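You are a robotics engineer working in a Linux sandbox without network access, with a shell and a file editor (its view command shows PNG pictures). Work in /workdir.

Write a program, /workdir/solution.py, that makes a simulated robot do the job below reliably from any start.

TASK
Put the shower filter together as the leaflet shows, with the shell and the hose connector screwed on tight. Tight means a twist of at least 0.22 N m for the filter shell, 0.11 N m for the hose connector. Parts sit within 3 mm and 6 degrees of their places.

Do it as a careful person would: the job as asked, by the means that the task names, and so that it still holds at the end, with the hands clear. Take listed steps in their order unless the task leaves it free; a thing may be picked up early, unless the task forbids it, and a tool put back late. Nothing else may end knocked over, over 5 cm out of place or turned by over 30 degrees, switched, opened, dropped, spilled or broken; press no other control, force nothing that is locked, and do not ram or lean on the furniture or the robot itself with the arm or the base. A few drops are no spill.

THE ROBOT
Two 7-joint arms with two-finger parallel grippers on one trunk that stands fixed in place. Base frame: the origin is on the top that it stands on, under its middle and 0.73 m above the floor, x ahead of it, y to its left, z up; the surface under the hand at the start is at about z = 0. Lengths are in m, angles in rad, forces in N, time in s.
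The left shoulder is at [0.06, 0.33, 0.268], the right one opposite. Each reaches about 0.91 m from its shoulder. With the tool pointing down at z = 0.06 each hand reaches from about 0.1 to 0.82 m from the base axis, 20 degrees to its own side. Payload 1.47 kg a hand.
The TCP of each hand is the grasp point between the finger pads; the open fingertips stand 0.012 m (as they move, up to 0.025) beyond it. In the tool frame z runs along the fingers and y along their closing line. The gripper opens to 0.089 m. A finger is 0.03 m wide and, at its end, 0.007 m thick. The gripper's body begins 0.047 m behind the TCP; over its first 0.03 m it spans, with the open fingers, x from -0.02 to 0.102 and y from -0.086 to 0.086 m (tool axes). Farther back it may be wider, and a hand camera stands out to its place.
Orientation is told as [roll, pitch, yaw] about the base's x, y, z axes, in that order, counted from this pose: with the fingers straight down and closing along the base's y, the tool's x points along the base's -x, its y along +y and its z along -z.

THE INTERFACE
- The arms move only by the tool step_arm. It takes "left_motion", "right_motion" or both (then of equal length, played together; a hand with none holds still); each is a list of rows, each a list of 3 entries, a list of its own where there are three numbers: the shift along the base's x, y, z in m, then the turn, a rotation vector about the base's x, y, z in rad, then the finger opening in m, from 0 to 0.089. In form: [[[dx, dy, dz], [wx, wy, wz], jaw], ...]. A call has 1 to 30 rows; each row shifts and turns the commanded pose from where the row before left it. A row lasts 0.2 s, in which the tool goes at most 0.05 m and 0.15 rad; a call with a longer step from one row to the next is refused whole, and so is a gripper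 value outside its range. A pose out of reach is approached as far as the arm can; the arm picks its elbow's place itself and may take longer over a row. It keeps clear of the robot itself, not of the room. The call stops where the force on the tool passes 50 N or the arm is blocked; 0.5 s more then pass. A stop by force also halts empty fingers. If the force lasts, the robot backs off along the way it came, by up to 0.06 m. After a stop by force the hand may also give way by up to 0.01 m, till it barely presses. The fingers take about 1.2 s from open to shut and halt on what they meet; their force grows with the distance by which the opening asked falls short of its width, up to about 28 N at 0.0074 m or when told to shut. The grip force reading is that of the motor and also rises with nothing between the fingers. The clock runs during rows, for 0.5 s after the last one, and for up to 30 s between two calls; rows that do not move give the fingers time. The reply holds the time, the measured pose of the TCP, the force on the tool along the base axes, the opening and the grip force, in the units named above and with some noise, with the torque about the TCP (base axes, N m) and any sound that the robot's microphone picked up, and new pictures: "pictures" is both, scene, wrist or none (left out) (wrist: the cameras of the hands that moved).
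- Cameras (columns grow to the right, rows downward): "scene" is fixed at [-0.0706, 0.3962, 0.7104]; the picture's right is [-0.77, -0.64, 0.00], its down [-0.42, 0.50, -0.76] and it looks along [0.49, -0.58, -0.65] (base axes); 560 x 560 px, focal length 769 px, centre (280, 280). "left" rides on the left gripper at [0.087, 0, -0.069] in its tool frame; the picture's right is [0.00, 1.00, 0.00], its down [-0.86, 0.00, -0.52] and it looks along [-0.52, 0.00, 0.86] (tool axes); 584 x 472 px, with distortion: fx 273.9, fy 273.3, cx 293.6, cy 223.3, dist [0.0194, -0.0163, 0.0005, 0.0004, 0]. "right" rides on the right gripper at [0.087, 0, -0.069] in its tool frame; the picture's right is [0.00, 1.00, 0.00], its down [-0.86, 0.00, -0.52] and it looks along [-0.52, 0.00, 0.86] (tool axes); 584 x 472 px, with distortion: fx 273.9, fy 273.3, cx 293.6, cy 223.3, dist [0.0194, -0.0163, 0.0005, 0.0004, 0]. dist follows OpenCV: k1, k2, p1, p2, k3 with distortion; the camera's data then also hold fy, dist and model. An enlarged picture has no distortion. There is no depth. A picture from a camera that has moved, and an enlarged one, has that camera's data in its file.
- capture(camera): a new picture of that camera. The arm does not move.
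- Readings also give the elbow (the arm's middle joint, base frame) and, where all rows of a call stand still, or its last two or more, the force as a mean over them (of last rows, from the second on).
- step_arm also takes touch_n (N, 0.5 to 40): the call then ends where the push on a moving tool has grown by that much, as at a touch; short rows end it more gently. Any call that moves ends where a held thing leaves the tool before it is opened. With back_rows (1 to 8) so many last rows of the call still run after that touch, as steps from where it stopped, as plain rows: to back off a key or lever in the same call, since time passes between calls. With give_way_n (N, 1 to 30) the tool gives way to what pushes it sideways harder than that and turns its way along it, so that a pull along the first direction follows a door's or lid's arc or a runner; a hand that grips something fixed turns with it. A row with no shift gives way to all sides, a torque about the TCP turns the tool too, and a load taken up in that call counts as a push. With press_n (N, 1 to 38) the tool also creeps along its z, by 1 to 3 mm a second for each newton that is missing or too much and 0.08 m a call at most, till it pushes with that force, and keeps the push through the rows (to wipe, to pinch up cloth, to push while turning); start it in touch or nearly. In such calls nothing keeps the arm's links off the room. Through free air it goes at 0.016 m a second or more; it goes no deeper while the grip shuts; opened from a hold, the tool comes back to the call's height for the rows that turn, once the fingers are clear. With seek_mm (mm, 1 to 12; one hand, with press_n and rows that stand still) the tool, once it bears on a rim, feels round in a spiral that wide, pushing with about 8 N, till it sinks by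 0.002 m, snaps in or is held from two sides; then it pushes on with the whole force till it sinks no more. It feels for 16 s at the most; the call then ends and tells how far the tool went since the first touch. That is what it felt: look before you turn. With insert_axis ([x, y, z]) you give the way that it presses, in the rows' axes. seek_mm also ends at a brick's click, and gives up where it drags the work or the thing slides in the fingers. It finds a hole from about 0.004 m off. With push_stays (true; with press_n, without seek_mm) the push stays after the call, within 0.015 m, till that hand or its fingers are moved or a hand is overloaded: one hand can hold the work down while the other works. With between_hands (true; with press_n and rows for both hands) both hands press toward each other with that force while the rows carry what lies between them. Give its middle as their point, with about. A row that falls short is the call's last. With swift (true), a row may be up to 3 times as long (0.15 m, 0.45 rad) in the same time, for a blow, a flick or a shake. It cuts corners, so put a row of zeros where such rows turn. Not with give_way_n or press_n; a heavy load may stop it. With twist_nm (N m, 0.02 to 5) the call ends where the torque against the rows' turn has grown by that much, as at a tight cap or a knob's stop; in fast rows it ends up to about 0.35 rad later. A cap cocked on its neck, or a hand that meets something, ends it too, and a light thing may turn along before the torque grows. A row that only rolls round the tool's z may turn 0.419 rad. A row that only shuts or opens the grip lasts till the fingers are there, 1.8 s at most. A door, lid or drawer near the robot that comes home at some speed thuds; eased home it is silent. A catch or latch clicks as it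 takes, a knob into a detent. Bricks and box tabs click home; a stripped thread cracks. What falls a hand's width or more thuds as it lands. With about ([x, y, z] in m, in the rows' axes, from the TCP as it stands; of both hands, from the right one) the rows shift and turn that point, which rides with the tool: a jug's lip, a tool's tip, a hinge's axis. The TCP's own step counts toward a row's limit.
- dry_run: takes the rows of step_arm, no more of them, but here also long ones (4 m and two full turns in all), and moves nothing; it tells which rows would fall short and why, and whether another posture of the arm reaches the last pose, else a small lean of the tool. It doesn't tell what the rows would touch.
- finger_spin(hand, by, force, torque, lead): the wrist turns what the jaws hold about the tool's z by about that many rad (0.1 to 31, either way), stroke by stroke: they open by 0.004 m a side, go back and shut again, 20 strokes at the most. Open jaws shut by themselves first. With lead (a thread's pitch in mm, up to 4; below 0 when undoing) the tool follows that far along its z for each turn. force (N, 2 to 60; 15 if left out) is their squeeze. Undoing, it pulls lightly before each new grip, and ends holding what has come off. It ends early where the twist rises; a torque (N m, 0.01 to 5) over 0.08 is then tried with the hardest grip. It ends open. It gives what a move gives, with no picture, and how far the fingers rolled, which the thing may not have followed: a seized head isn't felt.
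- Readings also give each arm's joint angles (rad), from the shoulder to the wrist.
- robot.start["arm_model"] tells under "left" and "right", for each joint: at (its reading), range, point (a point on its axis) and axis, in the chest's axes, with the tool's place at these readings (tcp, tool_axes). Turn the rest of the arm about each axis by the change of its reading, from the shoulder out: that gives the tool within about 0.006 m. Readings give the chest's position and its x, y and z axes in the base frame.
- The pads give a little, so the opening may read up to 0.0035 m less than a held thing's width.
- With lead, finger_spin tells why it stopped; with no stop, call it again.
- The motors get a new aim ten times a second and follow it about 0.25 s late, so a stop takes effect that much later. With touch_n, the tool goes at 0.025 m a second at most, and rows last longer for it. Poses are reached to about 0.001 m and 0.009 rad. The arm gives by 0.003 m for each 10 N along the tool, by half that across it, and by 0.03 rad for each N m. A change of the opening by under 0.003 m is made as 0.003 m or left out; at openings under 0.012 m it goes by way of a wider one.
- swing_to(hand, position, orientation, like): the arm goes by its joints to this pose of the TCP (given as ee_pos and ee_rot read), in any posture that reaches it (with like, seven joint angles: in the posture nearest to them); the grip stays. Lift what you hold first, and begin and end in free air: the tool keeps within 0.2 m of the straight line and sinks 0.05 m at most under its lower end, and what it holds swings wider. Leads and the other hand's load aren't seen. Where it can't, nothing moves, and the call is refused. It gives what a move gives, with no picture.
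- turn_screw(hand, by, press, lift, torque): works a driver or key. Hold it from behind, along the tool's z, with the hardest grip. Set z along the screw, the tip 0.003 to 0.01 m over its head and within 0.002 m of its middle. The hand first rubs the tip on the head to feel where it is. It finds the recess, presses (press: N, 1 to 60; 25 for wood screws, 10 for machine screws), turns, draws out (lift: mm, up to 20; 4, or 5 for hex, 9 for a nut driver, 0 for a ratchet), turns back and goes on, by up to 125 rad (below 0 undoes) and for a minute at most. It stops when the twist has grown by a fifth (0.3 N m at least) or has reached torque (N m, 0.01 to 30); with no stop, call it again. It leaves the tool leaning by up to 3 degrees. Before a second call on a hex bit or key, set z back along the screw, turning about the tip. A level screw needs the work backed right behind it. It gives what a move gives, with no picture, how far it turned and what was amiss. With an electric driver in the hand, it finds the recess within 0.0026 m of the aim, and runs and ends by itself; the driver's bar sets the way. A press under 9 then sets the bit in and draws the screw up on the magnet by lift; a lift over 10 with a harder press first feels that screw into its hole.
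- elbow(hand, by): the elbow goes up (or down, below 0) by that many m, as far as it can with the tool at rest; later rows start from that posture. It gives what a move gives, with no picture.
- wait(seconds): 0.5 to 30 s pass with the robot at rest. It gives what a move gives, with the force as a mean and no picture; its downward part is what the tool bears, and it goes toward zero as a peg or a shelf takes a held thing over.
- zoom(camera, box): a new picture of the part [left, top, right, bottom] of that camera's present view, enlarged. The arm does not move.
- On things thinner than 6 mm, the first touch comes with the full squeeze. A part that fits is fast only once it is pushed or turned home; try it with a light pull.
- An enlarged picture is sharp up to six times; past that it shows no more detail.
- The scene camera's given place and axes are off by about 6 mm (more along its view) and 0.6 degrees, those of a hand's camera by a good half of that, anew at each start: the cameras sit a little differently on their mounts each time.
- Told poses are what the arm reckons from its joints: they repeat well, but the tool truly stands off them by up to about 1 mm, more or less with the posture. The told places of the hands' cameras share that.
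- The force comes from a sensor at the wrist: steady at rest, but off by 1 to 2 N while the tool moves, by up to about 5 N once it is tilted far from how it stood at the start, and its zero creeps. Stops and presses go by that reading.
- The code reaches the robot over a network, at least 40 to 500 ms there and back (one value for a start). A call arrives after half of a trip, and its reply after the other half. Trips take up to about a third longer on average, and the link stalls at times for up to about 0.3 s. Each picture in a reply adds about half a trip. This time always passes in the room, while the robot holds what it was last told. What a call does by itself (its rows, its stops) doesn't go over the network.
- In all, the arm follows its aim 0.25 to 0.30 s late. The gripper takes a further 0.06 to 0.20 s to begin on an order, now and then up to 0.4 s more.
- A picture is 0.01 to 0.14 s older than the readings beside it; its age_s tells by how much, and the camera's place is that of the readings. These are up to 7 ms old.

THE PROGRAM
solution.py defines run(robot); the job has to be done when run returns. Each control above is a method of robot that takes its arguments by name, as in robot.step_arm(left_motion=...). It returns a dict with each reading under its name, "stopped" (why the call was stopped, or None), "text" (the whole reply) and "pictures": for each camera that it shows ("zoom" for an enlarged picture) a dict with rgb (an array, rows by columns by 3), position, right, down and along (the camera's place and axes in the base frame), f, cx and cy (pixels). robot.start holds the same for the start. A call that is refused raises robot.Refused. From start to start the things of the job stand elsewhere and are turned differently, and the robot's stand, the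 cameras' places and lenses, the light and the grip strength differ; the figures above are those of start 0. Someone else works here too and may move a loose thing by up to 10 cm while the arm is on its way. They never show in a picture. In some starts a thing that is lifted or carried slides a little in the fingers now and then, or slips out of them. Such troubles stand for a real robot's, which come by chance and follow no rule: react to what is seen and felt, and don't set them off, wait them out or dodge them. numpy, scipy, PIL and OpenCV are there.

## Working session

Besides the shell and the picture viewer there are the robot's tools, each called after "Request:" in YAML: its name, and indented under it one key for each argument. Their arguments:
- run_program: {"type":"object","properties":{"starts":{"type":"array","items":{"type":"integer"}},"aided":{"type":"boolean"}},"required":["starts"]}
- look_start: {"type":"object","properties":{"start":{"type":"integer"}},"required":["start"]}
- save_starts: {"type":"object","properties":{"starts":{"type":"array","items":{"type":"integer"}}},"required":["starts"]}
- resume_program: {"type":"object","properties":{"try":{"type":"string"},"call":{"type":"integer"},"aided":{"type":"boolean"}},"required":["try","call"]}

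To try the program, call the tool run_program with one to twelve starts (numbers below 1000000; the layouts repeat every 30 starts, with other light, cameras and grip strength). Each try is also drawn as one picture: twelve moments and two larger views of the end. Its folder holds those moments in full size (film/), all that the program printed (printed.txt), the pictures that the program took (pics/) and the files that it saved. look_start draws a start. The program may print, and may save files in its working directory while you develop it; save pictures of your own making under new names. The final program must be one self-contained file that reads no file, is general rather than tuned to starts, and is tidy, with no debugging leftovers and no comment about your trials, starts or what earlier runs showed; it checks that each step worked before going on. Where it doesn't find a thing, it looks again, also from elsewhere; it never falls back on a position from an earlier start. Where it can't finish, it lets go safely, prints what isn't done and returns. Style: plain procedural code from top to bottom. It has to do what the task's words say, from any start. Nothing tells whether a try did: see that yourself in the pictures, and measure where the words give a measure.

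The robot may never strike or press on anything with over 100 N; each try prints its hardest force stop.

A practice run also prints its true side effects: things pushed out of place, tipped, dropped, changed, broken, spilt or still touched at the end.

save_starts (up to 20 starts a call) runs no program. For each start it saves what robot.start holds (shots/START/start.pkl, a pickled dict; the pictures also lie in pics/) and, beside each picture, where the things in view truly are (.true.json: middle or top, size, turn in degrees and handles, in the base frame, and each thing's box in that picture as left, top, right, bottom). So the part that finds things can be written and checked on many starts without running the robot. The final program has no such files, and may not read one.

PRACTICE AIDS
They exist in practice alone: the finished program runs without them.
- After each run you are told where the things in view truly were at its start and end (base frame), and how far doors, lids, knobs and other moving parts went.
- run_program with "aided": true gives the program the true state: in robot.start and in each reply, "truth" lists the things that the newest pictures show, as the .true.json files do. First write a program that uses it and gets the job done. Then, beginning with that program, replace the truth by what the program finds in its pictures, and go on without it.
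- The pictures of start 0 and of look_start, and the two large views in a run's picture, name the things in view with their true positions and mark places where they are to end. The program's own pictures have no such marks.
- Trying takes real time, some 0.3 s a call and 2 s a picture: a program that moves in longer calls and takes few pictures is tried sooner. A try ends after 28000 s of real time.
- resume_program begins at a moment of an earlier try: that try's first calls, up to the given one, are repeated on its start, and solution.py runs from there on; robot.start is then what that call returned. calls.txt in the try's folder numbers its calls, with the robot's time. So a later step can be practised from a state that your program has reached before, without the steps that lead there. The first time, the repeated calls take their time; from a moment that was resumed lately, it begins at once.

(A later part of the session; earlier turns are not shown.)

```bash
cd /workdir && cat src/f_steps.py
```

```text
# ---------------------------------------------------------------- taking and setting down

def cup_of(job):
    return job.parts[STAGES[job.stage]]


def carried(job, hand):
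    """The pose in the room of what a hand holds."""
    position, rot = tool_of(job, hand)
    foot, axis = job.held[hand][1]
    return position + rot @ foot, rot @ axis


def note_hold(job, hand, name, pose):
    position, rot = tool_of(job, hand)
    job.held[hand] = name, ((pose[0] - position) @ rot, pose[1] @ rot)


def tool_for(job, hand, pose, bearing):
    """The tool pose that brings the held part to a pose, with the closing line across `bearing`."""
    foot, axis = job.held[hand][1]
    rot = frame(pose[1], direction(bearing - np.pi / 2)) @ frame(axis, [0, 1, 0]).T
    return pose[0] - rot @ foot, rot


def backed(tool, by):
    return shifted(tool, -by * tool[1][:, 2])


def turn_between(a, b):
    return float(np.linalg.norm(turn_vector(a[1] @ b[1].T)))


def loose_jaw(name):
    """The opening at which the fingers pass a part; the ring is taken from within."""
    return 0.02 if name == "ring" else WIDTH[name] + 0.014


def grasp(name, pose, bearing, lean=0.0, corner=0):
    """The tool pose that grips a part across its axis, in the pads' middle or, with `corner` 1 or -1, at their edge."""
    across = direction(bearing - np.pi / 2)
    rot = frame(-pose[1], np.cross(across, -pose[1])) @ turn([0, lean, 0])
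    depth = min(GRASP_DEPTH[name], 0.005) if corner else GRASP_DEPTH[name]
    point = pose[0] + pose[1] * (GRASP_HEIGHT[name] - 0.003 * abs(corner))
    return point - rot @ [0.009 * corner, 0, fingertip(WIDTH[name]) - depth], rot


def free_grasps(job, hand, name, loyalty):
    """The grasps of a part that touch nothing else, straight ones first; `loyalty` favours the hand's present turn."""
    pose, ranked = job.parts[name], []
    lying = abs(pose[1][2]) < 0.7
    bearings = np.arctan2(pose[1][1], pose[1][0]) + np.arange(0, 2 * np.pi, np.pi if lying else np.pi / 12)
    balls = hand_balls(loose_jaw(name))
    for size in [0.0] if name == "ring" else np.arange(0, 2.5, 0.15):
        for bearing, lean, corner in itertools.product(bearings, {size, -size}, (0, 1, -1) if size else [0]):
            tool = grasp(name, pose, bearing, lean, corner)
            centres = np.array([backed(tool, by)[0] + balls[:, :3] @ tool[1].T for by in np.linspace(0, HOVER, 6)])
            room = min(clearance(job, centres, balls[:, 3], [name]).min(), 0.016)
            if room > 0.001 and (part_distance(name, pose, centres) - balls[:, 3]).min() > 0:
                merit = 25 * room - size - 0.3 * abs(corner) - 0.35 * (lean > 0) + 0.3 * (lean == 0)
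                ranked.append((merit - loyalty * turn_between(tool, job.aim[hand]), tool))
        if ranked and max(merit for merit, _ in ranked) > 0.2 - size:
            break
    return [tool for _, tool in sorted(ranked, key=lambda entry: -entry[0])]


def reach_first(job, hand, choices):
    """Travel to the first of several runs of tool poses that the arm can make, and give that run."""
    for tools in choices:
        if travel(job, hand, tools):
            return tools
    raise Setback(f"the {hand} hand finds no free way to its work")


def close_on(job, hand, name, tool):
    """Feel the way to a grasp and grip the part."""
    if move(job, hand, tool, 0.005, touch_n=4):
        raise Setback(f"the fingers met something on their way to the {name}")
    if name == "ring":
        for jaw in np.linspace(0.026, WIDTH[name], 3):
            grip(job, hand, jaw)
    elif abs(grip(job, hand, 0) - WIDTH[name]) > 0.004:
        raise Setback(f"the fingers did not close on the {name}")


def take(job, name):
    """Lift a part with the hand that is better placed for it, and give that hand."""
    hand = "left" if job.parts[name][0][1] > (0.15, -0.15)[job.setbacks % 4 == 3] else "right"
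    park(job, OTHER[hand])
    if not job.mount[hand].any():
        calibrate(job, hand)
    grip(job, hand, loose_jaw(name))
    reach_first(job, hand, [[backed(tool, HOVER), tool] for tool in free_grasps(job, hand, name, 0.03)[:16]])
    examine(job, hand, name)
    examine_neighbours(job, hand, name)
    _, tool = reach_first(job, hand, [[backed(tool, HOVER), tool] for tool in free_grasps(job, hand, name, 0.1)[:16]])
    close_on(job, hand, name, tool)
    note_hold(job, hand, name, job.parts.pop(name))
    if step(job, hand, UP * 0.05, rows=7):
        raise Setback(f"the {name} did not come up with the hand")
    check_hold(job, hand)
    return hand


def check_hold(job, hand):
    """See that a hand still has its part, and where it has slid to."""
    name, pose = job.held[hand][0], carried(job, hand)
    rot, pinch = tool_of(job, hand)[1], pose[0] + pose[1] * GRASP_HEIGHT[name]
    turns = [turn(rot[:, 1] * by) for by in (0, 0.15, -0.15, 0.3, -0.3)]
    poses = [(pinch + by @ (pose[0] - pinch) - UP * down, by @ pose[1]) for by in turns for down in (0, 0.005)]
    rating, seen = search(name, poses, [look(job, hand, middle(name, pose), 0.055)], {}, 0.003)
    if rating < SEEN:
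        raise Setback(f"the {name} is not in the hand as it should be")
    slid = np.linalg.norm(seen[0] - pose[0]) + 0.02 * angle(seen[1], pose[1])
    if slid > (0.006 if name == "ring" else 0.002):
        note_hold(job, hand, name, seen)


def withdraw(job, hand):
    """Back off along the fingers, and upward if they lean, till the hand is clear."""
    tool = job.aim[hand]
    way = unit(0.3 * UP - tool[1][:, 2])
    tools = [shifted(tool, way * by) for by in np.arange(0, 0.13, 0.01)]
    move(job, hand, max(tools, key=lambda there: min(hand_clearance(job, there, job.jaw[hand]), 0.025)), 0.012)


def release(job, hand):
    name = job.held[hand][0]
    job.parts[name], job.held[hand] = carried(job, hand), None
    grip(job, hand, loose_jaw(name))
    withdraw(job, hand)


def holder(foot, bearing):
    """The left hand's way to its grip round the cup, from the side and a little from above."""
    rot = frame(direction(bearing, 1.92), UP)
    tool = foot + UP * 0.026 - rot[:, 2] * 0.011, rot
    return [shifted(backed(tool, 0.06), UP * 0.03), backed(tool, 0.045), tool]


def site_room(job, foot, skip):
    """The room that the holding hand has at a site of the cup, for each of its bearings."""
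    balls = hand_balls(OPEN)
    centres = [[at + balls[:, :3] @ rot.T for at, rot in holder(foot, bearing)] for bearing in HOLD_BEARINGS]
    return dict(zip(HOLD_BEARINGS, (room_distance(job, np.array(centres), skip) - balls[:, 3]).min((1, 2))))


def site_merit(job, name, foot):
    """How well a spot suits a part; for the cup it is below 0 where the work cannot be done."""
    gap = room_distance(job, foot + np.outer([0.005, 0.03, 0.06], UP), [name]).min() - RADIUS[name]
    merit = min(gap - 0.022, 0.04, board_margin(job, foot) - 0.04)
    if name in STAGES:
        room = max(site_room(job, foot, [name] + ORDER[:-1]).values())
        return min(merit, -3 * box_distance(foot[:2], *SITE), room - 0.01)
    return merit - 0.03 * np.linalg.norm(foot - [0.3, 0, 0])


def set_down(job, hand):
    """Stand the held part on a free spot of the board, or lay it there if this grip cannot stand it up."""
    name, ranked = job.held[hand][0], []
    grid = itertools.product(np.arange(-0.09, 0.1, 0.015), np.arange(-0.2, 0.21, 0.02), [BOARD_TOP])
    spots = sorted(job.board[0] + np.array(list(grid)) @ job.board[1].T, key=lambda spot: -site_merit(job, name, spot))
    for size in (0, 0.2, 0.4, LYING_TILT[name]):
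        for i, tilt, bearing in itertools.product((0, 4, 12), {size, -size}, np.arange(12) * np.pi / 6):
            axis = direction(bearing, tilt)
            tool = tool_for(job, hand, (spots[i] + UP * rest_height(name, axis) - axis * HEIGHT[name] / 2, axis), bearing)
            room = min(hand_clearance(job, backed(tool, by), loose_jaw(name)) for by in (0, 0.03))
            if room > 0.001:
                ranked.append((25 * min(room, 0.016) - 5 * size - 0.03 * i - 0.1 * turn_between(tool, job.aim[hand]), tool))
    ranked.sort(key=lambda entry: -entry[0])
    _, tool = reach_first(job, hand, [[shifted(tool, UP * 0.05), tool] for _, tool in ranked])
    sink = np.clip(hand_clearance(job, tool, WIDTH[name]) / 2 - 0.0005, 0, 0.003)
    move(job, hand, shifted(tool, -UP * sink), 0.002, touch_n=2.5)
    release(job, hand)


def set_cup(job):
    """See to it that the cup stands where both hands can work on it."""
    name = STAGES[job.stage]
    for _ in range(4):
        foot, axis = cup_of(job)
        if angle(axis, UP) < 0.4 and site_merit(job, name, foot * [1, 1, 0] + UP * BOARD_TOP) > 0:
            return
        hand = take(job, name)
        set_down(job, hand)
        examine(job, hand, name)
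    raise Setback("the cup does not stand where it can be worked on")


def fetch(job, name):
    """Get a part into a hand along the fingers, standing it up first if need be, and give that hand."""
    for _ in range(4):
        hand = take(job, name)
        if angle(job.held[hand][1][1], -UP) < 0.12:
            return hand
        set_down(job, hand)
        examine(job, hand, name)
    raise Setback(f"the {name} cannot be gripped straight")


# ---------------------------------------------------------------- fitting

def bearing_of(tool):
    """The side on which a tool that points downward has its camera, or the way in which a lying one points."""
    return np.arctan2(tool[1][1, 1], tool[1][0, 1]) + np.pi / 2


def bearings_near(job, hand):
    """Bearings all round, the nearest to the hand's present one first."""
    return bearing_of(job.aim[hand]) + np.array([0, 1, -1, 2, -2, 3, -3, 4]) * np.pi / 4


def turned(tool, by):
    """The poses on a tool's way as it screws down by this angle."""
    return [(tool[0], turn(-UP * by * share) @ tool[1]) for share in (0, 0.5, 1)]


def put_on(job, hand, name):
    """Lower the held part onto the cup, start its thread if it has one, and let go."""
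    def way(bearing):
        foot = cup_of(job)[0]
        top = HEIGHT[STAGES[job.stage]]
        over, low = (tool_for(job, hand, (foot + UP * z, UP), bearing) for z in (top + 0.02, LOWERED[name]))
        return [shifted(over, direction(bearing) * -0.05), over, *turned(low, LONG_STROKE * (name in TWIST))]

    bearings = [bearing for bearing in bearings_near(job, hand)
                if hand_clearance(job, way(bearing)[2], loose_jaw(name), STAGES) > 0.005]
    reach_first(job, hand, map(way, bearings))
    check_hold(job, hand)
    examine(job, hand, STAGES[job.stage])
    if not stands(cup_of(job)) or angle(job.held[hand][1][1], -UP) > 0.2:
        raise Setback(f"the {name} cannot be set straight on the cup")
    _, over, low, *_ = way(bearing_of(job.aim[hand]))
    if move(job, hand, over, 0.01):
        raise Setback(f"the {name} did not arrive over the cup")
    move(job, hand, low, 0.002, touch_n=2.5)
    if tool_of(job, hand)[0][2] - low[0][2] > 0.005 and name != "ring":
        step(job, hand, rows=3, press_n=10, seek_mm=3, insert_axis=[0, 0, -1])
    if name in TWIST:
        to_axis = carried(job, hand)[0] - tool_of(job, hand)[0]
        step(job, hand, spin=-UP * LONG_STROKE, rows=30, press_n=5, twist_nm=0.08, insert_axis=[0, 0, -1],
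             about=to_axis.tolist())
    release(job, hand)


def come_over(job, name, bearings, stroke=0.0):
    """Bring the right hand over the part on the cup, with room to turn by `stroke`, and give its bearing."""
    foot = cup_of(job)[0]
    top = max(HEIGHT[STAGES[job.stage]], (job.parts[name][0] - foot)[2] + HEIGHT[name])
    reach_first(job, "right", [[tool_down(foot + UP * (top + 0.05), bearing),
                                *turned(tool_down(foot + UP * (top - 0.02), bearing), stroke)] for bearing in bearings])
    return bearing_of(job.aim["right"])


def above_seat(job, name):
    """Look at the part on the cup, and tell how far its highest side is above its place."""
    if name not in TWIST:
        examine(job, "right", STAGES[job.stage])
    examine(job, "right", name)
    foot, axis = job.parts[name]
    if not on_cup(job, name):
        raise Setback(f"the {name} is not on the cup")
    if name in TWIST:
        job.parts[STAGES[job.stage]] = np.array([*foot[:2], cup_of(job)[0][2]]), UP
    return (foot - cup_of(job)[0])[2] + RADIUS[name] * np.hypot(*axis[:2]) - SEAT[name]


def press_on(job, name, jaw, force, level):
    """Press on the part on the cup with the fingertips, and tell how far over a level of the cup they end."""
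    foot, bearing = cup_of(job)[0], bearing_of(job.aim["right"])
    top = middle(name, job.parts[name])[2] + rest_height(name, -job.parts[name][1]) - foot[2]
    near, deep = (tool_down(foot + UP * (z + fingertip(jaw)), bearing) for z in (max(top, 0.056) + 0.005, level - 0.004))
    move(job, "right", tool_down([*foot[:2], max(job.aim["right"][0][2], near[0][2])], bearing))
    grip(job, "right", jaw)
    if not move(job, "right", near, 0.005, touch_n=3):
        move(job, "right", deep, 0.001, touch_n=4)
    step(job, "right", rows=10, press_n=force)
    return tool_of(job, "right")[0][2] - fingertip(jaw) - foot[2] - level


def press_home(job, name):
    """Push the strainer or the cartridge down onto its seat."""
    come_over(job, name, bearings_near(job, "right"))
    above_seat(job, name)
    for force in (12, 24, 38):
        if press_on(job, name, 0.02 * (name == "cartridge"), force, SEAT[name] + HEIGHT[name]) < 0.0015:
            return
    raise Setback(f"the {name} does not go down onto its seat")


def seat_ring(job):
    """Push the ring over the cup's rim, one finger on its high side, and down the neck onto the shoulder."""
    come_over(job, "ring", bearings_near(job, "right"))
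    for force in (6, 9, 12, 15):
        if above_seat(job, "ring") < 0.0025:
            return
        x, y = job.parts["ring"][1][:2]
        across = np.arctan2(y, x) + np.array([0.5, -0.5]) * np.pi
        come_over(job, "ring", sorted(across, key=lambda bearing: -np.cos(bearing - bearing_of(job.aim["right"]))))
        if press_on(job, "ring", 0.05, force, HEIGHT["cup"]) < 0.003:
            press_on(job, "ring", 0.055, 4, SEAT["ring"] + HEIGHT["ring"])
        withdraw(job, "right")
    raise Setback("the ring does not go down onto the shoulder")


def grip_on_cup(job, name):
    tool = grasp(name, (job.parts[name][0], UP), bearing_of(job.aim["right"]))
    grip(job, "right", loose_jaw(name))
    move(job, "right", shifted(tool, UP * (job.aim["right"][0] - tool[0])))
    close_on(job, "right", name, tool)


def turn_back(job, name, bearing):
    """Open the right hand, turn it back to a bearing and grip again."""
    back = (bearing - bearing_of(job.aim["right"]) + 0.5) % (2 * np.pi) - 0.5
    grip(job, "right", loose_jaw(name))
    step(job, "right", spin=UP * back, rows=1 + int(abs(back) / 0.148))
    close_on(job, "right", name, grasp(name, job.parts[name], bearing))


def run_down(job, name):
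    """Turn a part down its thread in long strokes till it sinks no more; the cup's own friction holds against that."""
    bearing = come_over(job, name, bearings_near(job, "right"), LONG_STROKE)
    above_seat(job, name)
    grip_on_cup(job, name)
    for _ in range(12):
        before = tool_of(job, "right")[0]
        step(job, "right", spin=-UP * LONG_STROKE, rows=30, press_n=4, twist_nm=0.09)
        sunk = (before - tool_of(job, "right")[0])[2]
        job.parts[name] = job.parts[name][0] - UP * sunk, UP
        if sunk < 0.0004:
            break
        turn_back(job, name, bearing)
    grip(job, "right", loose_jaw(name))
    withdraw(job, "right")
    if above_seat(job, name) > 0.0025:
        raise Setback(f"the {name} does not run down its thread")


def hold_cup(job, name):
    foot = cup_of(job)[0]
    rooms = site_room(job, foot, STAGES + [name])
    bearings = sorted(rooms, key=lambda bearing: -min(rooms[bearing], 0.012))
    park(job, "right")
    grip(job, "left", OPEN)
    _, near, hold = reach_first(job, "left", [holder(foot, bearing) for bearing in bearings if rooms[bearing] > 0])
    if move(job, "left", near, 0.005, touch_n=4):
        raise Setback("the left hand met something on its way to the cup")
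    close_on(job, "left", "cup", hold)


def tighten(job, name):
    """With the cup in the left hand, turn the part on in small steps till the twist stays at what is wanted."""
    away = bearing_of(job.aim["left"])
    bearing = come_over(job, name, away + SHORT_STROKE * np.array([0.5, 1, 0, 1.5, -0.5]), SHORT_STROKE)
    above_seat(job, name)
    zero = reading(job, "right", "moment")[2]
    grip_on_cup(job, name)
    twists = [0.0]
    while min(twists[-3:]) < TWIST[name]:
        if len(twists) > 80:
            raise Setback(f"the {name} does not get tight")
        if turn_between(tool_down(UP, bearing), job.aim["right"]) > SHORT_STROKE - 0.04:
            turn_back(job, name, bearing)
        missing = TWIST[name] - max(twists[-1], 0)
        step(job, "right", spin=-UP * (missing > 0) * (0.005 + missing / STIFFNESS))
        twists.append(reading(job, "right", "moment")[2] - zero)
    grip(job, "right", loose_jaw(name))


def add_part(job, name):
    """Fit the next part; it may already be on the cup from an earlier attempt."""
    if not on_cup(job, name):
        set_cup(job)
        put_on(job, fetch(job, name), name)
    park(job, "left")
    if name in TWIST:
        run_down(job, name)
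        hold_cup(job, name)
        tighten(job, name)
    elif name == "ring":
        seat_ring(job)
    else:
        press_home(job, name)
    del job.parts[name]
    job.parts[STAGES[job.stage + 1]] = job.parts.pop(STAGES[job.stage])
    job.stage += 1
    withdraw(job, "right")
    if name in TWIST:
        park(job, "right")
        grip(job, "left", OPEN)
        withdraw(job, "left")


# ---------------------------------------------------------------- the job

def new_job(robot):
    start, unseen = robot.start, (np.array([9.0, 0, 0]), np.eye(3))
    job = SimpleNamespace(robot=robot, reply=start, stage=0, setbacks=0, parts={}, boxes={}, board=unseen,
                          leaflet=unseen, held=dict.fromkeys(SIDE), jaw=dict.fromkeys(SIDE, OPEN),
                          arm={hand: load_arm(start, hand) for hand in SIDE}, mount={hand: np.zeros(6) for hand in SIDE})
    job.aim = {hand: tool_of(job, hand) for hand in SIDE}
    return job


def let_go(job):
    """Put down what the hands carry, open them and draw them back, the upper one first."""
    for hand in sorted(SIDE, key=lambda hand: -tool_of(job, hand)[0][2]):
        width = reading(job, hand, "gripper_width")
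        if job.held[hand] and width > 0.005:
            step(job, hand, UP * max(0.0, 0.2 - job.aim[hand][0][2]), rows=15)
            set_down(job, hand)
        else:
            job.held[hand] = None
            grip(job, hand, min(width + 0.014, OPEN) if job.jaw[hand] == 0 else job.jaw[hand])
            withdraw(job, hand)


def work(job):
    survey(job)
    if not job.mount["right"].any():
        calibrate(job, "right")
    for name in ORDER[job.stage:]:
        if name not in job.parts:
            survey(job)
        add_part(job, name)


def run(robot):
    job = new_job(robot)
    while job.stage < len(ORDER) and job.setbacks < MOST_SETBACKS:
        try:
            let_go(job)
            work(job)
        except (Setback, robot.Refused) as setback:
            job.setbacks += 1
            print(f"Trying again: {setback}.")
    try:
        let_go(job)
        for hand in SIDE:
            park(job, hand)
    except (Setback, robot.Refused) as setback:
        print(f"The hands are not back at the sides: {setback}.")
    if job.stage < len(ORDER):
        print("Not fitted:", ", ".join(ORDER[job.stage:]))
    else:
        print("The filter is put together.")
```

```bash
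cd /workdir && cat src/b_vision.py src/e_find.py
```

```text
# ---------------------------------------------------------------- pictures

def make_view(picture, tool, jaw, mount):
    """A picture with its camera; `mount` (shift, turn) is the hand's running camera correction."""
    rgb = picture["rgb"].astype(np.float32)
    return {"log": np.log(rgb + 20), "size": np.array(rgb.shape[1::-1]), "f": picture["f"],
            "centre": np.array([picture["cx"], picture["cy"]]) - 0.5, "place": np.array(picture["position"]),
            "axes": frame(picture["along"], picture["right"]), "tool": tool, "jaw": jaw, "mount": mount}


def camera(view):
    return view["place"] + view["axes"] @ view["mount"][:3], view["axes"] @ turn(view["mount"][3:])


def project(view, points):
    eye, axes = camera(view)
    local = (points - eye) @ axes
    return view["centre"] + view["f"] * local[..., :2] / np.maximum(local[..., 2:], 1e-3)


def scale_at(view, point):
    """Pixels per metre at a point."""
    eye, axes = camera(view)
    return view["f"] / max((point - eye) @ axes[:, 2], 0.03)


def in_picture(view, points, border=3):
    pixels = project(view, points)
    return np.all((pixels > border) & (pixels < view["size"] - 1 - border), axis=-1)


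def sample(image, pixels):
    return cv2.remap(image, pixels.astype(np.float32), None, cv2.INTER_LINEAR, borderMode=cv2.BORDER_REPLICATE)


def visible(view, points, bodies):
    """Which points are in the picture and hidden neither by the fingers nor by `bodies` (name: pose)."""
    rays = unit(camera(view)[0] - points)
    seen = in_picture(view, points)
    for name, pose in bodies.items():
        nearest = np.einsum("ij,ij->i", middle(name, pose) - points, rays)
        miss = np.linalg.norm(points + rays * nearest[:, None] - middle(name, pose), axis=1)
        size = np.hypot(RADIUS[name], HEIGHT[name] / 2)
        test = seen & (miss < size) & (nearest > -size)
        steps = np.maximum(nearest[test] - size, 0)[:, None] + np.arange(0.001, 2 * size, 0.0013)
        along = points[test, None] + steps[..., None] * rays[test, None]
        seen[test] = part_distance(name, pose, along).min(axis=1, initial=1) > -0.0003
    position, rot = view["tool"]
    start, way = (points - position) @ rot, rays @ rot + 1e-9
    half, tip = view["jaw"] / 2, fingertip(view["jaw"])
    for box in ([[-0.0165, half - 0.0005, -0.02], [0.0165, half + 0.009, tip + 0.001]],
                [[-0.0165, half, -0.02], [0.0165, half + 0.015, tip - 0.008]],
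                [[-0.02, half - 0.01, -0.06], [0.02, half + 0.03, tip - 0.04]]):
        for side in (1, -1):
            cuts = (np.array(box)[:, None] * [1, side, 1] - start) / way
            seen &= np.maximum(cuts.min(0).max(1), 0) > cuts.max(0).min(1)
    return seen


def seen_edges(name, pose, view, others, spacing):
    """The visible edge points of a part, their pixels and their normals in the picture."""
    points, tangents = outline(name, pose, camera(view)[0], spacing)
    seen = visible(view, points, {**others, name: pose})
    points, tangents = points[seen], tangents[seen]
    pixels = project(view, points)
    return points, pixels, unit(project(view, points + tangents * 1e-4) - pixels)[:, ::-1] * [1, -1]


def gradients(view):
    if "gradients" not in view:
        smooth = cv2.GaussianBlur(view["log"], (0, 0), 1.0)
        view["gradients"] = cv2.Sobel(smooth, -1, 1, 0) / 8, cv2.Sobel(smooth, -1, 0, 1) / 8
    return view["gradients"]


def edge_strength(gx, gy, nx, ny, half):
    """0 to 1: how clear an edge with normal (nx, ny) these colour gradients make."""
    across = ((gx * nx + gy * ny) ** 2).sum(-1)
    return across / (across + half ** 2) * (across / ((gx * gx + gy * gy).sum(-1) + 1e-9)) ** 3


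def match_edges(name, pose, view, others, reach):
    """For each edge point: the point, the way in which it is measured, its miss (m) and its clearness."""
    points, pixels, normals = seen_edges(name, pose, view, others, 0.0018)
    if not len(points):
        return points, points, np.zeros(0), np.zeros(0)
    eye, axes = camera(view)
    local = (points - eye) @ axes
    way = np.column_stack([normals, -(normals * local[:, :2]).sum(1) / local[:, 2]]) * view["f"] / local[:, 2:]
    span = max(reach * scale_at(view, points.mean(0)), 1.2)
    steps = np.arange(-round(8 * span), round(8 * span) + 1) / 4
    gx, gy = (sample(g, pixels[:, None] + steps[:, None] * normals[:, None]) for g in gradients(view))
    nx, ny = normals[:, 0, None, None], normals[:, 1, None, None]
    strength = edge_strength(gx, gy, nx, ny, 0.06)
    steep = ((gx * nx + gy * ny) ** 2).sum(-1)
    steep = ndimage.gaussian_filter1d(steep, 2, axis=1, mode="nearest")
    peak = np.pad((steep[:, 1:-1] >= steep[:, :-2]) & (steep[:, 1:-1] >= steep[:, 2:]), ((0, 0), (1, 1)))
    best = np.argmax(peak * strength * steep ** 0.15 * np.exp(-0.5 * (steps / span) ** 2), axis=1)
    gain = np.linalg.norm(way, axis=1)
    return points, way @ axes.T / gain[:, None], steps[best] / gain, (peak * strength)[np.arange(len(best)), best]


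def fit(name, pose, views, others, loose=FREE, mount=None, reaches=(0.002, 0.0015, 0.001, 0.0007, 0.0005, 0.0005)):
    """Pull a pose onto the pictures' edges; `loose` is its doubt (sideways, up, tilt). Corrects a given `mount` too."""
    spread = np.r_[np.repeat(loose, [2, 1, 3]), np.repeat([1e-8, 1e-8] if mount is None else [0.003, 0.006], 3)]
    moved = np.r_[np.zeros(6), np.zeros(6) if mount is None else mount]
    for reach in reaches:
        centre = middle(name, pose)
        system, pull = np.diag(spread ** -2.0), -moved / spread ** 2
        for view in views:
            points, way, miss, clear = match_edges(name, pose, view, others, reach)
            eye, axes = camera(view)
            rows = np.hstack([way, np.cross(points - centre, way), -way @ axes, -np.cross(points - eye, way) @ axes])
            weight = clear / (1 + (miss / reach) ** 2) / (0.001 + 1.5 / scale_at(view, centre)) ** 2
            system += rows.T @ (rows * weight[:, None])
            pull += rows.T @ (weight * miss)
        change = np.linalg.solve(system, pull)
        moved += change
        axis = turn(change[3:6]) @ pose[1]
        pose = centre + change[:3] - axis * HEIGHT[name] / 2, axis
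        if mount is not None:
            mount += change[6:]
    return pose


# ---------------------------------------------------------------- finding things

def likeness(view, colour):
    """0 to 1 for each pixel: how much it is of this colour."""
    if colour not in view:
        smooth = cv2.GaussianBlur(view["log"], (0, 0), 0.8)
        a, b, width = (np.array(value, np.float32) for value in COLOURS[colour])
        offset = smooth[..., [0, 2]] - smooth[..., 1:2] - a
        offset -= np.clip(offset @ (b - a) / ((b - a) @ (b - a)), 0, 1)[..., None] * (b - a)
        view[colour] = 1 / (1 + ((offset ** 2).sum(-1) / (1.7 * width) ** 2) ** 2)
    return view[colour]


def edge_maps(view, slack):
    """Edge clearness for eight directions, spread by `slack` pixels."""
    if ("edges", 0) not in view:
        gx, gy = gradients(view)
        view["edges", 0] = np.array([edge_strength(gx, gy, np.float32(np.cos(a)), np.float32(np.sin(a)), 0.05)
                                     for a in np.arange(8) * np.pi / 8])
    if ("edges", slack) not in view:
        disc = cv2.getStructuringElement(cv2.MORPH_ELLIPSE, (2 * slack + 1,) * 2)
        view["edges", slack] = np.array([cv2.dilate(cv2.blur(m, (3, 3)), disc) for m in view["edges", 0]])
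    return view["edges", slack]


def rate(name, pose, views, others, shifts=np.zeros((1, 3)), slack=0.0):
    """0 to 1 for each shift of a pose: how well the part's edges and colours agree with the pictures."""
    points, colours, outward = surface(name, pose, 0.004)
    centre, sums = middle(name, pose), {}
    for view in views:
        if not in_picture(view, centre, -20):
            continue
        moved = (project(view, centre + shifts) - project(view, centre))[:, None] + 0.5
        _, pixels, normals = seen_edges(name, pose, view, others, 0.003)
        u, v = np.clip(pixels + moved, 0, view["size"] - 1).astype(int).transpose(2, 0, 1)
        ways = np.round(np.arctan2(normals[:, 1], normals[:, 0]) * 8 / np.pi).astype(int) % 8
        sums.setdefault("edge", []).append(edge_maps(view, round(slack * scale_at(view, centre)))[ways, v, u])
        seen = ((unit(camera(view)[0] - points) * outward).sum(1) > 0.3) & (colours != "")
        seen[seen] = visible(view, points[seen], {**others, name: pose})
        for colour in set(colours[seen]):
            pixels = project(view, points[seen & (colours == colour)])
            u, v = np.clip(pixels + moved, 0, view["size"] - 1).astype(int).transpose(2, 0, 1)
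            sums.setdefault(colour, []).append(likeness(view, colour)[v, u])
    if len(sums) < 2:
        return np.zeros(len(shifts))
    edges, tints = np.hstack(sums.pop("edge")), [np.hstack(values) for values in sums.values()]
    weights = [min(tint.shape[1], 30) for tint in tints]
    tint = np.exp(np.average([np.log(tint.mean(1) + 0.01) for tint in tints], 0, weights))
    likely = 0.6 if pose[1][2] < -0.6 and name not in SYMMETRIC else 1.0
    return edges.sum(1) / (edges.shape[1] + 8) * tint * likely


def support(job, points):
    """The height of the table, the board or its rails under points."""
    at, axes, half = job.boxes["rails"]
    return np.where(np.all((abs((points - at) @ axes) < half * 0.8)[..., :2], axis=-1), half[2], ground(job, points))


def resting_poses(job, name, spot):
    """The ways in which a part may rest with its middle over a spot."""
    symmetric = name in SYMMETRIC
    axes = [UP] + [direction(a, 0.35) for a in np.arange(6) * np.pi / 3] + ([] if symmetric else [-UP])
    axes += [direction(a, LYING_TILT[name]) for a in np.arange(10 if symmetric else 20) * np.pi / 10]
    axes += [direction(a, 2.6) for a in np.arange(8) * np.pi / 4] if name == "shell" else []
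    spot = np.array([spot[0], spot[1], support(job, spot)])
    return [(spot + UP * rest_height(name, axis) - axis * HEIGHT[name] / 2, axis) for axis in axes]


def search(name, poses, views, others, reach, loose=FREE):
    """The best rating and pose that can be had from these poses, shifted by up to `reach` and then fitted."""
    grid = np.arange(-round(reach / 0.003), round(reach / 0.003) + 1) * 0.003
    shifts = np.array(list(itertools.product(grid, grid, [0])))
    ratings = np.array([rate(name, pose, views, others, shifts, 0.0018) for pose in poses])
    best = 0.0, poses[0]
    for i in {0, *np.argsort(-ratings.max(1))[:4]}:
        if ratings[i].max() > max(0.6 * ratings.max(), 0.03):
            pose = poses[i][0] + shifts[ratings[i].argmax()], poses[i][1]
            near = [view for view in views if in_picture(view, middle(name, pose), -20)]
            pose = fit(name, pose, near, others, loose)
            best = max(best, (rate(name, pose, near, others)[0], pose), key=lambda entry: entry[0])
    return best


def plan_view(views, points, colour, hidden=None):
    """How much a grid of points is of a colour, as a mean over the pictures that show them."""
    total, count = np.zeros(points.shape[:2], np.float32), np.full(points.shape[:2], 1e-3, np.float32)
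    for view in views:
        seen = visible(view, points.reshape(-1, 3), {}).reshape(total.shape)
        image = likeness(view, colour).copy()
        for body in hidden or []:
            hull = cv2.convexHull(np.clip(project(view, body), -2e4, 2e4).astype(np.int32))
            cv2.fillConvexPoly(image, hull, 0)
            cv2.polylines(image, [hull], True, 0, 7)
        total += seen * sample(image, project(view, points))
        count += seen
    return total / count


def table_grid(height):
    x, y = np.mgrid[0.06:0.66:0.003, -0.72:0.72:0.003]
    return np.stack([x, y, np.full_like(x, height)], -1)


def patch(views, colour, height):
    """Middle, axes and half size of the largest patch of a colour; its y axis runs along its length."""
    points = table_grid(height)
    labels, count = ndimage.label(ndimage.binary_opening(plan_view(views, points, colour) > 0.4, iterations=2))
    if not count:
        return None
    largest = labels == 1 + np.bincount(labels.ravel())[1:].argmax()
    centre, size, degrees = cv2.minAreaRect(points[largest][:, :2].astype(np.float32))
    yaw = (np.radians(degrees + 90 * (size[0] > size[1])) + np.pi / 2) % np.pi - np.pi / 2
    return np.array([*centre, 0]), turn(UP * yaw), np.array([min(size) / 2, max(size) / 2, height])


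def find_leaflet(views):
    """The middle of the leaflet's foot and its axes: where a white strip of its width begins."""
    points = table_grid(0.0)
    white, best = plan_view(views, points, "white"), (-1.0, None)
    pivot = np.array(white.shape[::-1]) / 2
    for degrees in range(-25, 26):
        warp = cv2.getRotationMatrix2D(pivot, degrees, 1)
        strips = cv2.blur(cv2.warpAffine(white, warp, white.shape[::-1]), (round(LEAFLET[1] / 0.003), 5))
        rise = strips[5:] - strips[:-5]
        row, column = np.unravel_index(rise.argmax(), rise.shape)
        j, i = cv2.invertAffineTransform(warp) @ [column, row + 2.5, 1]
        place = points[0, 0] + 0.003 * np.array([i, j, 0]), turn(-UP * np.radians(degrees))
        best = max(best, (rise.max(), place), key=lambda entry: entry[0])
    return best[1] if best[0] > 0.25 else None


def find_furniture(job, views):
    board, cloth, leaflet = patch(views, "teal", BOARD_TOP), patch(views, "yellow", 0.015), find_leaflet(views)
    if board is None or leaflet is None or abs(board[2][:2] - BOARD_HALF).max() > 0.025:
        return False
    job.board, job.leaflet = board[:2], leaflet
    job.boxes["rails"] = board[0] + board[1] @ RAILS[0], board[1], RAILS[1]
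    if cloth is not None and cloth[2][1] > 0.03:
        job.boxes["cloth"] = cloth[0], cloth[1], cloth[2] + [0.005, 0.005, 0.035]
    return True


def likely_spots(job, name, views, others):
    """Where the part's main colour shows, other than on things that are accounted for."""
    points = table_grid(0.007 + COLOUR_HEIGHT[name])
    face = np.array([[x, y * LEAFLET[1], z] for x, z in ((0, 0), (0.15, LEAFLET[2])) for y in (-0.51, 0.51)])
    hidden = [job.leaflet[0] + face @ job.leaflet[1].T] + [surface(*body, 0.008)[0] for body in others.items()]
    heat = cv2.GaussianBlur(plan_view(views, points, MAIN_COLOUR[name], hidden), (0, 0), RADIUS[name] * 0.75 / 0.003)
    wood = ndimage.binary_opening(plan_view(views, points, "wood") > 0.4, iterations=3)
    table = cv2.fillConvexPoly(np.zeros(wood.shape, np.uint8), cv2.convexHull(cv2.findNonZero(np.uint8(wood))), 1)
    free = ndimage.binary_erosion(table, iterations=5)
    free &= np.minimum(box_distance(points, *MAST[1]), leaflet_distance(job, points) + 0.01) > 0.015
    for arm in job.arm.values():
        free &= np.linalg.norm((points - arm.point[0])[..., :2], axis=-1) > 0.1
    peaks = free & (heat == ndimage.maximum_filter(heat, 11)) & (heat > 0.02)
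    return points[peaks][np.argsort(-heat[peaks])[:6]]


def nearest_view(views, point):
    return min(views, key=lambda view: np.linalg.norm(camera(view)[0] - point) - in_picture(view, point, 45))


def guesses_on_table(job, name, views, others):
    """Rating, pose and name for each place on the table where a part may be."""
    for spot in likely_spots(job, name, views, others):
        view = nearest_view(views, spot)
        poses = [along_ray(view, (spot - axis * COLOUR_HEIGHT[name], axis), foot[2])
                 for foot, axis in resting_poses(job, name, spot)]
        rating, pose = search(name, poses, [view], others, 0.027, RESTING)
        low = support(job, middle(name, pose)) + rest_height(name, pose[1]) - pose[1][2] * HEIGHT[name] / 2
        yield rating, along_ray(view, pose, low), name


def find_parts(job, views, found):
    """Add to `found` the parts that the pictures show; of two that claim one place, the likelier gets it."""
    cup, loose, ratings = STAGES[job.stage], ORDER[job.stage:], dict.fromkeys(found, 1.0)
    for group in (STAGES[job.stage:job.stage + 2] + ["cartridge", "shell"], ["ring", "strainer", "connector"]):
        names = [name for name in group if (cup not in found if name in STAGES else name in loose and name not in found)]
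        guesses = [guess for name in names for guess in guesses_on_table(job, name, views, found)]
        for rating, pose, name in sorted(guesses, key=lambda guess: -guess[0]):
            apart = all(np.hypot(*(middle(name, pose) - middle(*body))[:2]) > 0.03 for body in found.items())
            name = cup if name in STAGES else name
            if rating > SEEN and apart and name not in found:
                found[name], ratings[name] = pose, rating
    if loose and cup in found:
        name, foot = loose[0], found[cup][0]
        others = {other: pose for other, pose in found.items() if other != name}
        rating, pose = search(name, poses_on_cup(name, foot), [nearest_view(views, foot)], others, 0.009, RESTING)
        if rating > ratings.get(name, SEEN):
            found[name] = pose


def along_ray(view, pose, height):
    """A pose slid along the line of sight till its foot is at this height."""
    ray = pose[0] - camera(view)[0]
    return pose[0] + ray * (height - pose[0][2]) / ray[2], pose[1]


def poses_on_cup(name, foot):
    """The ways in which a part may sit on the cup: home, too high or cocked."""
    axes = [UP] + [direction(a, 0.27) for a in np.arange(8) * np.pi / 4]
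    return [(foot + UP * (SEAT[name] + HEIGHT[name] / 2 + high) - axis * HEIGHT[name] / 2, axis)
            for high in (0, 0.009, 0.02, 0.032, 0.048) for axis in (axes if high else [UP])]


def survey(job):
    """Look over the table with both hands, from other places if need be, and find all that is not yet fitted."""
    wanted, found = [STAGES[job.stage]] + ORDER[job.stage:], {}
    for x, y, z, bearing in STATIONS + job.setbacks % 3 * np.array([-0.015, 0.025, -0.015, 0.1]):
        hands = sorted(SIDE, key=lambda hand: SIDE[hand] * tool_of(job, hand)[0][1])
        hands = [hand for hand in hands if travel(job, hand, [tool_down([x, SIDE[hand] * y, z], SIDE[hand] * bearing)])]
        views = []
        for hand in hands:
            grip(job, hand, OPEN)
            views += [zoom(job, hand, box) for box in ([0, 0, 330, 280], [254, 0, 584, 280])]
        if not job.boxes and not find_furniture(job, views):
            continue
        find_parts(job, views, found)
        job.parts.update(found)
        if len(found) == len(wanted):
            break
    job.parts = found
    for name in wanted[:2]:
        if name not in found:
            raise Setback(f"the {name} is not to be seen")


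def besides(job, name):
    """All other parts, held or not."""
    held = {job.held[hand][0]: carried(job, hand) for hand in SIDE if job.held[hand]}
    return {other: pose for other, pose in {**job.parts, **held}.items() if other != name}


def stands(pose):
    return angle(pose[1], UP) < 0.06 and pose[0][2] < 0.022


def on_cup(job, name):
    foot, axis = job.parts.get(STAGES[job.stage], (UP, -UP))
    near = np.hypot(*(middle(name, job.parts[name]) - foot)[:2]) < 0.015
    return near and angle(axis, UP) < 0.4 and [name] == ORDER[job.stage:][:1]


def refine(job, name, poses, views, reach):
    """Rating and pose of a part near known poses; a standing part is put level on what it stands on."""
    rating, pose = search(name, poses, views, besides(job, name), reach)
    if name in SYMMETRIC and pose[1][2] < 0:
        pose = pose[0] + pose[1] * HEIGHT[name], -pose[1]
    if stands(pose):
        tops = support(job, pose[0] + 0.008 * np.array([direction(a) for a in np.arange(6)]))
        pose = along_ray(views[0], (pose[0], UP), tops[abs(tops - pose[0][2]).argmin()])
        pose = fit(name, pose, views, besides(job, name), LEVEL)[0], UP
    return rating, pose


def examine(job, hand, name):
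    """Measure a part from where the hand is, with a second look from beside if it does not stand plainly."""
    centre = middle(name, job.parts[name])
    views = [look(job, hand, centre, 0.07)]
    if views[0] is None:
        raise Setback(f"the {name} is out of view")
    fitted = on_cup(job, name)
    poses = poses_on_cup(name, cup_of(job)[0]) if fitted else resting_poses(job, name, centre)
    rating, pose = refine(job, name, [poses[0], job.parts[name]], views, 0.015)
    if rating < CLEAR or not stands(pose):
        here = job.aim[hand]
        asides = [shifted(here, here[1][:, 1] * side + UP * 0.02) for side in (0.06, -0.06)]
        aside = max(asides, key=lambda tool: hand_clearance(job, tool, job.jaw[hand]))
        if hand_clearance(job, aside, job.jaw[hand]) > 0.01 and not job.held[hand]:
            move(job, hand, aside)
            views += filter(None, [look(job, hand, centre, 0.07)])
            move(job, hand, here)
        rating, pose = refine(job, name, [pose] + poses, views, 0.009 if fitted else 0.027)
    if rating < SEEN:
        raise Setback(f"the {name} is not where it was seen")
    job.parts[name] = pose


def examine_neighbours(job, hand, name):
    near = [other for other, pose in besides(job, name).items() if np.linalg.norm(pose[0] - job.parts[name][0]) < 0.14]
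    views = [zoom(job, hand, [60, 0, 524, 380])] if near else []
    for other in near:
        rating, pose = refine(job, other, [job.parts[other]], views, 0.015)
        if rating > CLEAR and stands(pose):
            job.parts[other] = pose


def calibrate(job, hand):
    """Find how a hand's camera sits on its mount, from looks at one standing part from all round."""
    def fitness(name):
        foot, axis = job.parts[name]
        doubt = (angle(axis, UP) > 0.15) + (abs(board_margin(job, foot)) < 0.02) + (name == "connector") / 2
        return doubt + np.linalg.norm(foot - [0.27, SIDE[hand] * 0.1, 0])

    name = min(job.parts, key=fitness)
    foot, views, poses = job.parts[name][0], [], []
    park(job, OTHER[hand])
    for bearing, ahead, aside, high in ((-1.3, 0, 0, 0.24), (-0.4, 0.04, 0.06, 0.15), (0.6, -0.03, -0.05, 0.16),
                                        (1.6, 0.03, 0, 0.14), (2.7, 0, 0.04, 0.2), (2.9, 0, -0.04, 0.14)):
        tool = tool_down(foot + UP * high, -SIDE[hand] * bearing)
        if travel(job, hand, [shifted(tool, tool[1] @ [ahead, aside, 0])]):
            view = look(job, hand, middle(name, job.parts[name]), 0.06)
            rating, pose = refine(job, name, [(foot, UP)], [view], 0.018)
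            if rating < SEEN:
                raise Setback(f"the {name} is not where it was seen")
            views.append(view)
            poses.append(pose)
    if len(views) < 3:
        raise Setback(f"the {hand} hand cannot look round the {name}")
    pose = np.mean([pose[0] for pose in poses], 0), unit(np.mean([pose[1] for pose in poses], 0))
    if stands(pose):
        pose = np.array([*pose[0][:2], support(job, pose[0])]), UP
    reaches = 0.004, 0.004, 0.003, 0.002, 0.0015, 0.001, 0.0007, 0.0005, 0.0005
    pose = fit(name, pose, views, besides(job, name), LEVEL if stands(pose) else FREE, job.mount[hand], reaches)
    if min(rate(name, pose, [view], besides(job, name), slack=0.0007)[0] for view in views) < SEEN:
        job.mount[hand][:] = 0
        raise Setback(f"the looks at the {name} do not agree")
    job.parts[name] = pose
```

```bash
cd /workdir && cat dev/shim.py dev/lg dev/res.py dev/vt.py dev/fake.py dev/mk.sh; ls runs | tail -8
```

```text
# ======== development shim
import builtins, functools, pickle, time, traceback, os
NM={'cup':'filter cup','strainer':'strainer','cartridge':'pleated cartridge','ring':'sealing ring','shell':'filter shell','connector':'hose connector'}
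D=SimpleNamespace(T={},depth=0,t=0,n=0,job=None,calls=0,views=[])
def L(*a):
    with open('log.txt','a') as f: builtins.print('%4d %3.0f'%(D.calls,D.t),' '*D.depth+' '.join(str(x) for x in a),file=f)
def F(v,k=1000,n=1): return '['+' '.join('%.*f'%(n,x*k) for x in v)+']'
def print(*a): builtins.print(*a); L('PRINT',*a)
def TR(n):
    x=D.T.get(NM[n.split()[0]])
    return '%s%s y%d t%d'%(n[:4],F(x['centre'],n=0),x['yaw'],x['tilt']) if x else ''
class Logged:
    def __init__(s,r): s.r=r; s.start=r.start; s.Refused=r.Refused
    def __getattr__(s,name):
        def call(**k):
            try: r=getattr(s.r,name)(**k)
            except s.r.Refused as e: D.calls+=1; L('REFUSED',name,str(e)[:200]); raise
            D.t=r.get('t',D.t); D.calls+=1; t=r.get('truth')
            if t: D.T.update({x['name']:x for x in (t if isinstance(t,list) else t['things'])})
            if name in('zoom','capture'): return r
            h=k.get('hand') or ('left' if 'left_motion' in k else 'right')
            ex=[l[:260] for l in r['text'].split('\n') if not l.startswith(('t:','left_','right_','chest','left joints','right joints'))]
            ex=[e.split('; the commanded pose')[0].replace('the force on the tool changed by as much as was asked','TOUCH') for e in ex]
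            op=' '.join('%s=%.2g'%(a[:5],b) for a,b in k.items() if a.endswith(('_n','_nm','_mm')))
            j=D.job; tr=[TR(n) for n in ORDER[j.stage:][:1]+['cup']] if j and (op or r[h+'_grasp_force']>5) else []
            L('.'+name[:5],h[0],op,F(r[h+'_ee_pos']),F(r[h+'_ee_rot'],1,2),'F'+F(r[h+'_wrist_force'],1),'M'+F(r[h+'_moment'],1,2),'w%.1f g%.0f'%(r[h+'_gripper_width']*1000,r[h+'_grasp_force']),*tr,*ex)
            return r
        return call
def traced(name):
    f=globals()[name]
    def g(*a,**k):
        L(name,*[x if isinstance(x,str) else '%.3g'%x for x in a if isinstance(x,(str,float,int))]); D.depth+=1; t=time.process_time()
        if name in SNAP: pickle.dump({k:v for k,v in vars(D.job).items() if k not in('robot','reply')},open('job_%d_%s.pkl'%(D.calls,name),'wb'))
        try: r=f(*a,**k)
        finally: D.depth-=1
        if isinstance(r,(float,np.floating)) or r is False or time.process_time()-t>4 and name in('travel','free_grasps','find_parts'): L(name,'->',r if np.isscalar(r) else '','cpu %.1f'%(time.process_time()-t))
        return r
    globals()[name]=g
SNAP=('add_part','tighten','run_down','seat_ring','let_go','take','put_on')
for n in 'survey calibrate take set_down put_on press_home press_on seat_ring run_down tighten add_part let_go check_hold examine travel find_parts free_grasps'.split(): traced(n)
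def PS(name,pose):
    x=D.T.get(NM[name.split()[0]]); base=name.split()[0]
    return F(pose[0])+' tilt %.1f'%np.degrees(angle(pose[1],UP))+(' err'+F(middle(base,pose)-x['centre'])+' t%d'%x['tilt'] if x else '')
def draw(view,bodies,tag,others={}):
    im=(np.exp(view['log'])-19.5).clip(0,255).astype(np.uint8)[...,::-1].copy()
    D.n+=1; fn='v%04d_%d_%s'%(D.calls,D.n,tag.replace(' ','_'))
    pickle.dump(dict({k:view[k] for k in('size','f','centre','place','axes','tool','jaw')},mount=view['mount'].copy(),png=cv2.imencode('.png',im)[1],bodies=bodies,others=others,truth=dict(D.T)),open(fn+'.pkl','wb'))
    for n,p in bodies.items():
        for u in seen_edges(n,p,view,{**others,**bodies},0.003)[1]: cv2.circle(im,(int(u[0]*16),int(u[1]*16)),16,(255,0,255),-1,cv2.LINE_AA,4)
    cv2.imwrite(fn+'.jpg',im)
_refine,_search,_find_parts,_new_job,_run,_calibrate=refine,search,find_parts,new_job,run,calibrate
def refine(job,name,poses,views,reach):
    r,p=_refine(job,name,poses,views,reach); L('SEE',name,'%.2f'%r,len(views),PS(name,p))
    for v in views: draw(v,{name:p},name,besides(job,name))
    return r,p
def search(name,poses,views,others,reach,*a):
    r,p=_search(name,poses,views,others,reach,*a)
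    if reach==0.003:
        L('HELD',name,'%.2f'%r,PS(name,p),'d'+F((p[0]-poses[0][0])@views[0]['tool'][1]),'was',PS(name,poses[0])); draw(views[0],{name:p},'held '+name)
    return r,p
def find_parts(job,views,found):
    _find_parts(job,views,found)
    for n,p in found.items(): L('FOUND',n,PS(n,p))
    for v in views: draw(v,found,'survey')
def calibrate(job,hand):
    _calibrate(job,hand); L('MOUNT',F(job.mount[hand]),*[n+PS(n,p) for n,p in job.parts.items()][:0])
def new_job(robot):
    D.job=_new_job(robot); return D.job
def run(robot):
    try: MAIN(Logged(robot))
    except Exception: L(traceback.format_exc()); raise
    finally: L('END cpu %.0f'%time.process_time())
MAIN=_run
#!/bin/bash
# lg run [from] [to]: the log without plain moves
awk -v a=${2:-0} -v b=${3:-99999} '$1>=a && $1<=b' /workdir/runs/$1/log.txt | grep -v "\.swing.*g[0-4]$\| travel [lr]\|free_grasps [lr]\|examine\|check_hold\|\.step_ .  .*g[0-4]$" | sed 's/stopped in row/row/; s/ (right hand)//; s/ (left hand)//; s/-\?0\.00 -\?0\.00 //; s/  */ /g' | cut -c1-${W:-210}
# res.py jobfile [code]: solution.py that goes on from a saved job
import sys,base64,subprocess
b=base64.b64encode(open(sys.argv[1],'rb').read())
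code=sys.argv[2] if len(sys.argv)>2 else "for name in ORDER[job.stage:]: add_part(job,name)"
if code.endswith('.py'): code=open(code).read()
open('/tmp/res.py','w').write(f'''
import base64
def MAIN(robot):
    job=D.job=SimpleNamespace(**pickle.loads(base64.b64decode({b!r})),robot=robot); D.calls={int(sys.argv[1].split('job_')[1].split('_')[0])}
    job.reply=robot.wait(seconds=0.5)
    exec({code!r},globals()|dict(job=job,robot=robot))
''')
subprocess.run(['dev/mk.sh','/tmp/res.py'])
import pickle,glob,sys,time
for f in sorted(glob.glob('/workdir/src/[a-z]_*.py')): exec(compile(open(f).read(),f,'exec'))
np.set_printoptions(precision=2,suppress=True,linewidth=170)
NM={'cup':'filter cup','strainer':'strainer','cartridge':'pleated cartridge','ring':'sealing ring','shell':'filter shell','connector':'hose connector'}
def tdict(t):
    if not t: return {}
    return {x['name']:x for x in (t if isinstance(t,list) else t['things'])}
def draw(view,bodies,others={}):
    im=(np.exp(view['log'])-20).clip(0,255).astype(np.uint8)[...,::-1].copy()
    for n,p in bodies.items():
        for u in seen_edges(n,p,view,{**others,**bodies},0.002)[1]: cv2.circle(im,(int(u[0]*16),int(u[1]*16)),14,(255,0,255),-1,cv2.LINE_AA,4)
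    return im
def mont(ims,cols,sc,out='/tmp/a.png'):
    ims=[cv2.resize(i,(int(584*sc),int(474*sc)),interpolation=cv2.INTER_AREA) for i in ims]
    while len(ims)%cols: ims.append(ims[0]*0)
    cv2.imwrite(out,np.vstack([np.hstack(ims[i:i+cols]) for i in range(0,len(ims),cols)]))
import json
def start_views(s):
    st=pickle.load(open(f'/workdir/shots/{s}/start.pkl','rb')); T={}; out=[]
    for c in ('scene','left','right'): T.update(tdict(json.load(open(f'/workdir/shots/{s}/pics/000_{c}.true.json'))))
    for h in ('left','right'):
        job=SimpleNamespace(reply=st); out.append(make_view(st['pictures'][h],tool_of(job,h),0.089,np.zeros(6)))
    return out,T,st
def tpose(T,n): return np.array(T[NM[n]]['centre'])-UP*HEIGHT[n]/2,UP
def loadv(f):
    d=pickle.load(open(f,'rb')); d['log']=np.log(cv2.imdecode(d['png'],1)[...,::-1].astype(np.float32)+20); return d
def loadjob(f):
    job=SimpleNamespace(**pickle.load(open(f,'rb'))); return job
exec(open('/workdir/dev/vt.py').read())
def truth_job(s):
    vs,T,st=start_views(s)
    job = SimpleNamespace(reply=dict(st), parts={n:tpose(T,n) for n in NM}, boxes={}, arm={h: load_arm(st, h) for h in SIDE}, mount={h: np.zeros(6) for h in SIDE},
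                          held=dict.fromkeys(SIDE), jaw=dict.fromkeys(SIDE, 0.089),stage=0,surveys=0)
    b=T['teal work board']; R=turn(UP*np.radians(b['yaw']+90)); job.board=np.array(b['centre'])*[1,1,0],R
    job.boxes['rails']=job.board[0]+R@RAILS[0],R,RAILS[1]
    b=T['shower filter leaflet']; R=turn(UP*np.radians(b['yaw']+90)); job.leaflet=np.array(b['centre'])*[1,1,0]-R[:,0]*0.0965,R
    if 'face cloth' in T: job.boxes['cloth']=np.array(T['face cloth']['centre'])*[1,1,0]+[.01,0,0],np.eye(3),np.array([.06,.125,.05])
    job.aim = {h: tool_of(job, h) for h in SIDE}
    return job
def setq(job,h,q):
    p,R=forward(job.arm[h],q[None])[:2]; job.reply.update({h+'_joint angles':list(q),h+'_ee_pos':p[0],h+'_ee_rot':Rotation.from_matrix(R[0]@TOOL_DOWN).as_euler('xyz')}); job.aim[h]=p[0],R[0]
def swing(job,h,q,depth=0): setq(job,h,q); LEGS.append(job.aim[h][0])
LEGS=[]
#!/bin/bash
cd /workdir; cat src/[a-z]_*.py dev/shim.py "$@" > solution.py; python -m py_compile solution.py
019_start1
020_start1
021_start1
022_start1
023_start0
023_start17
023_start2
023_start24
```

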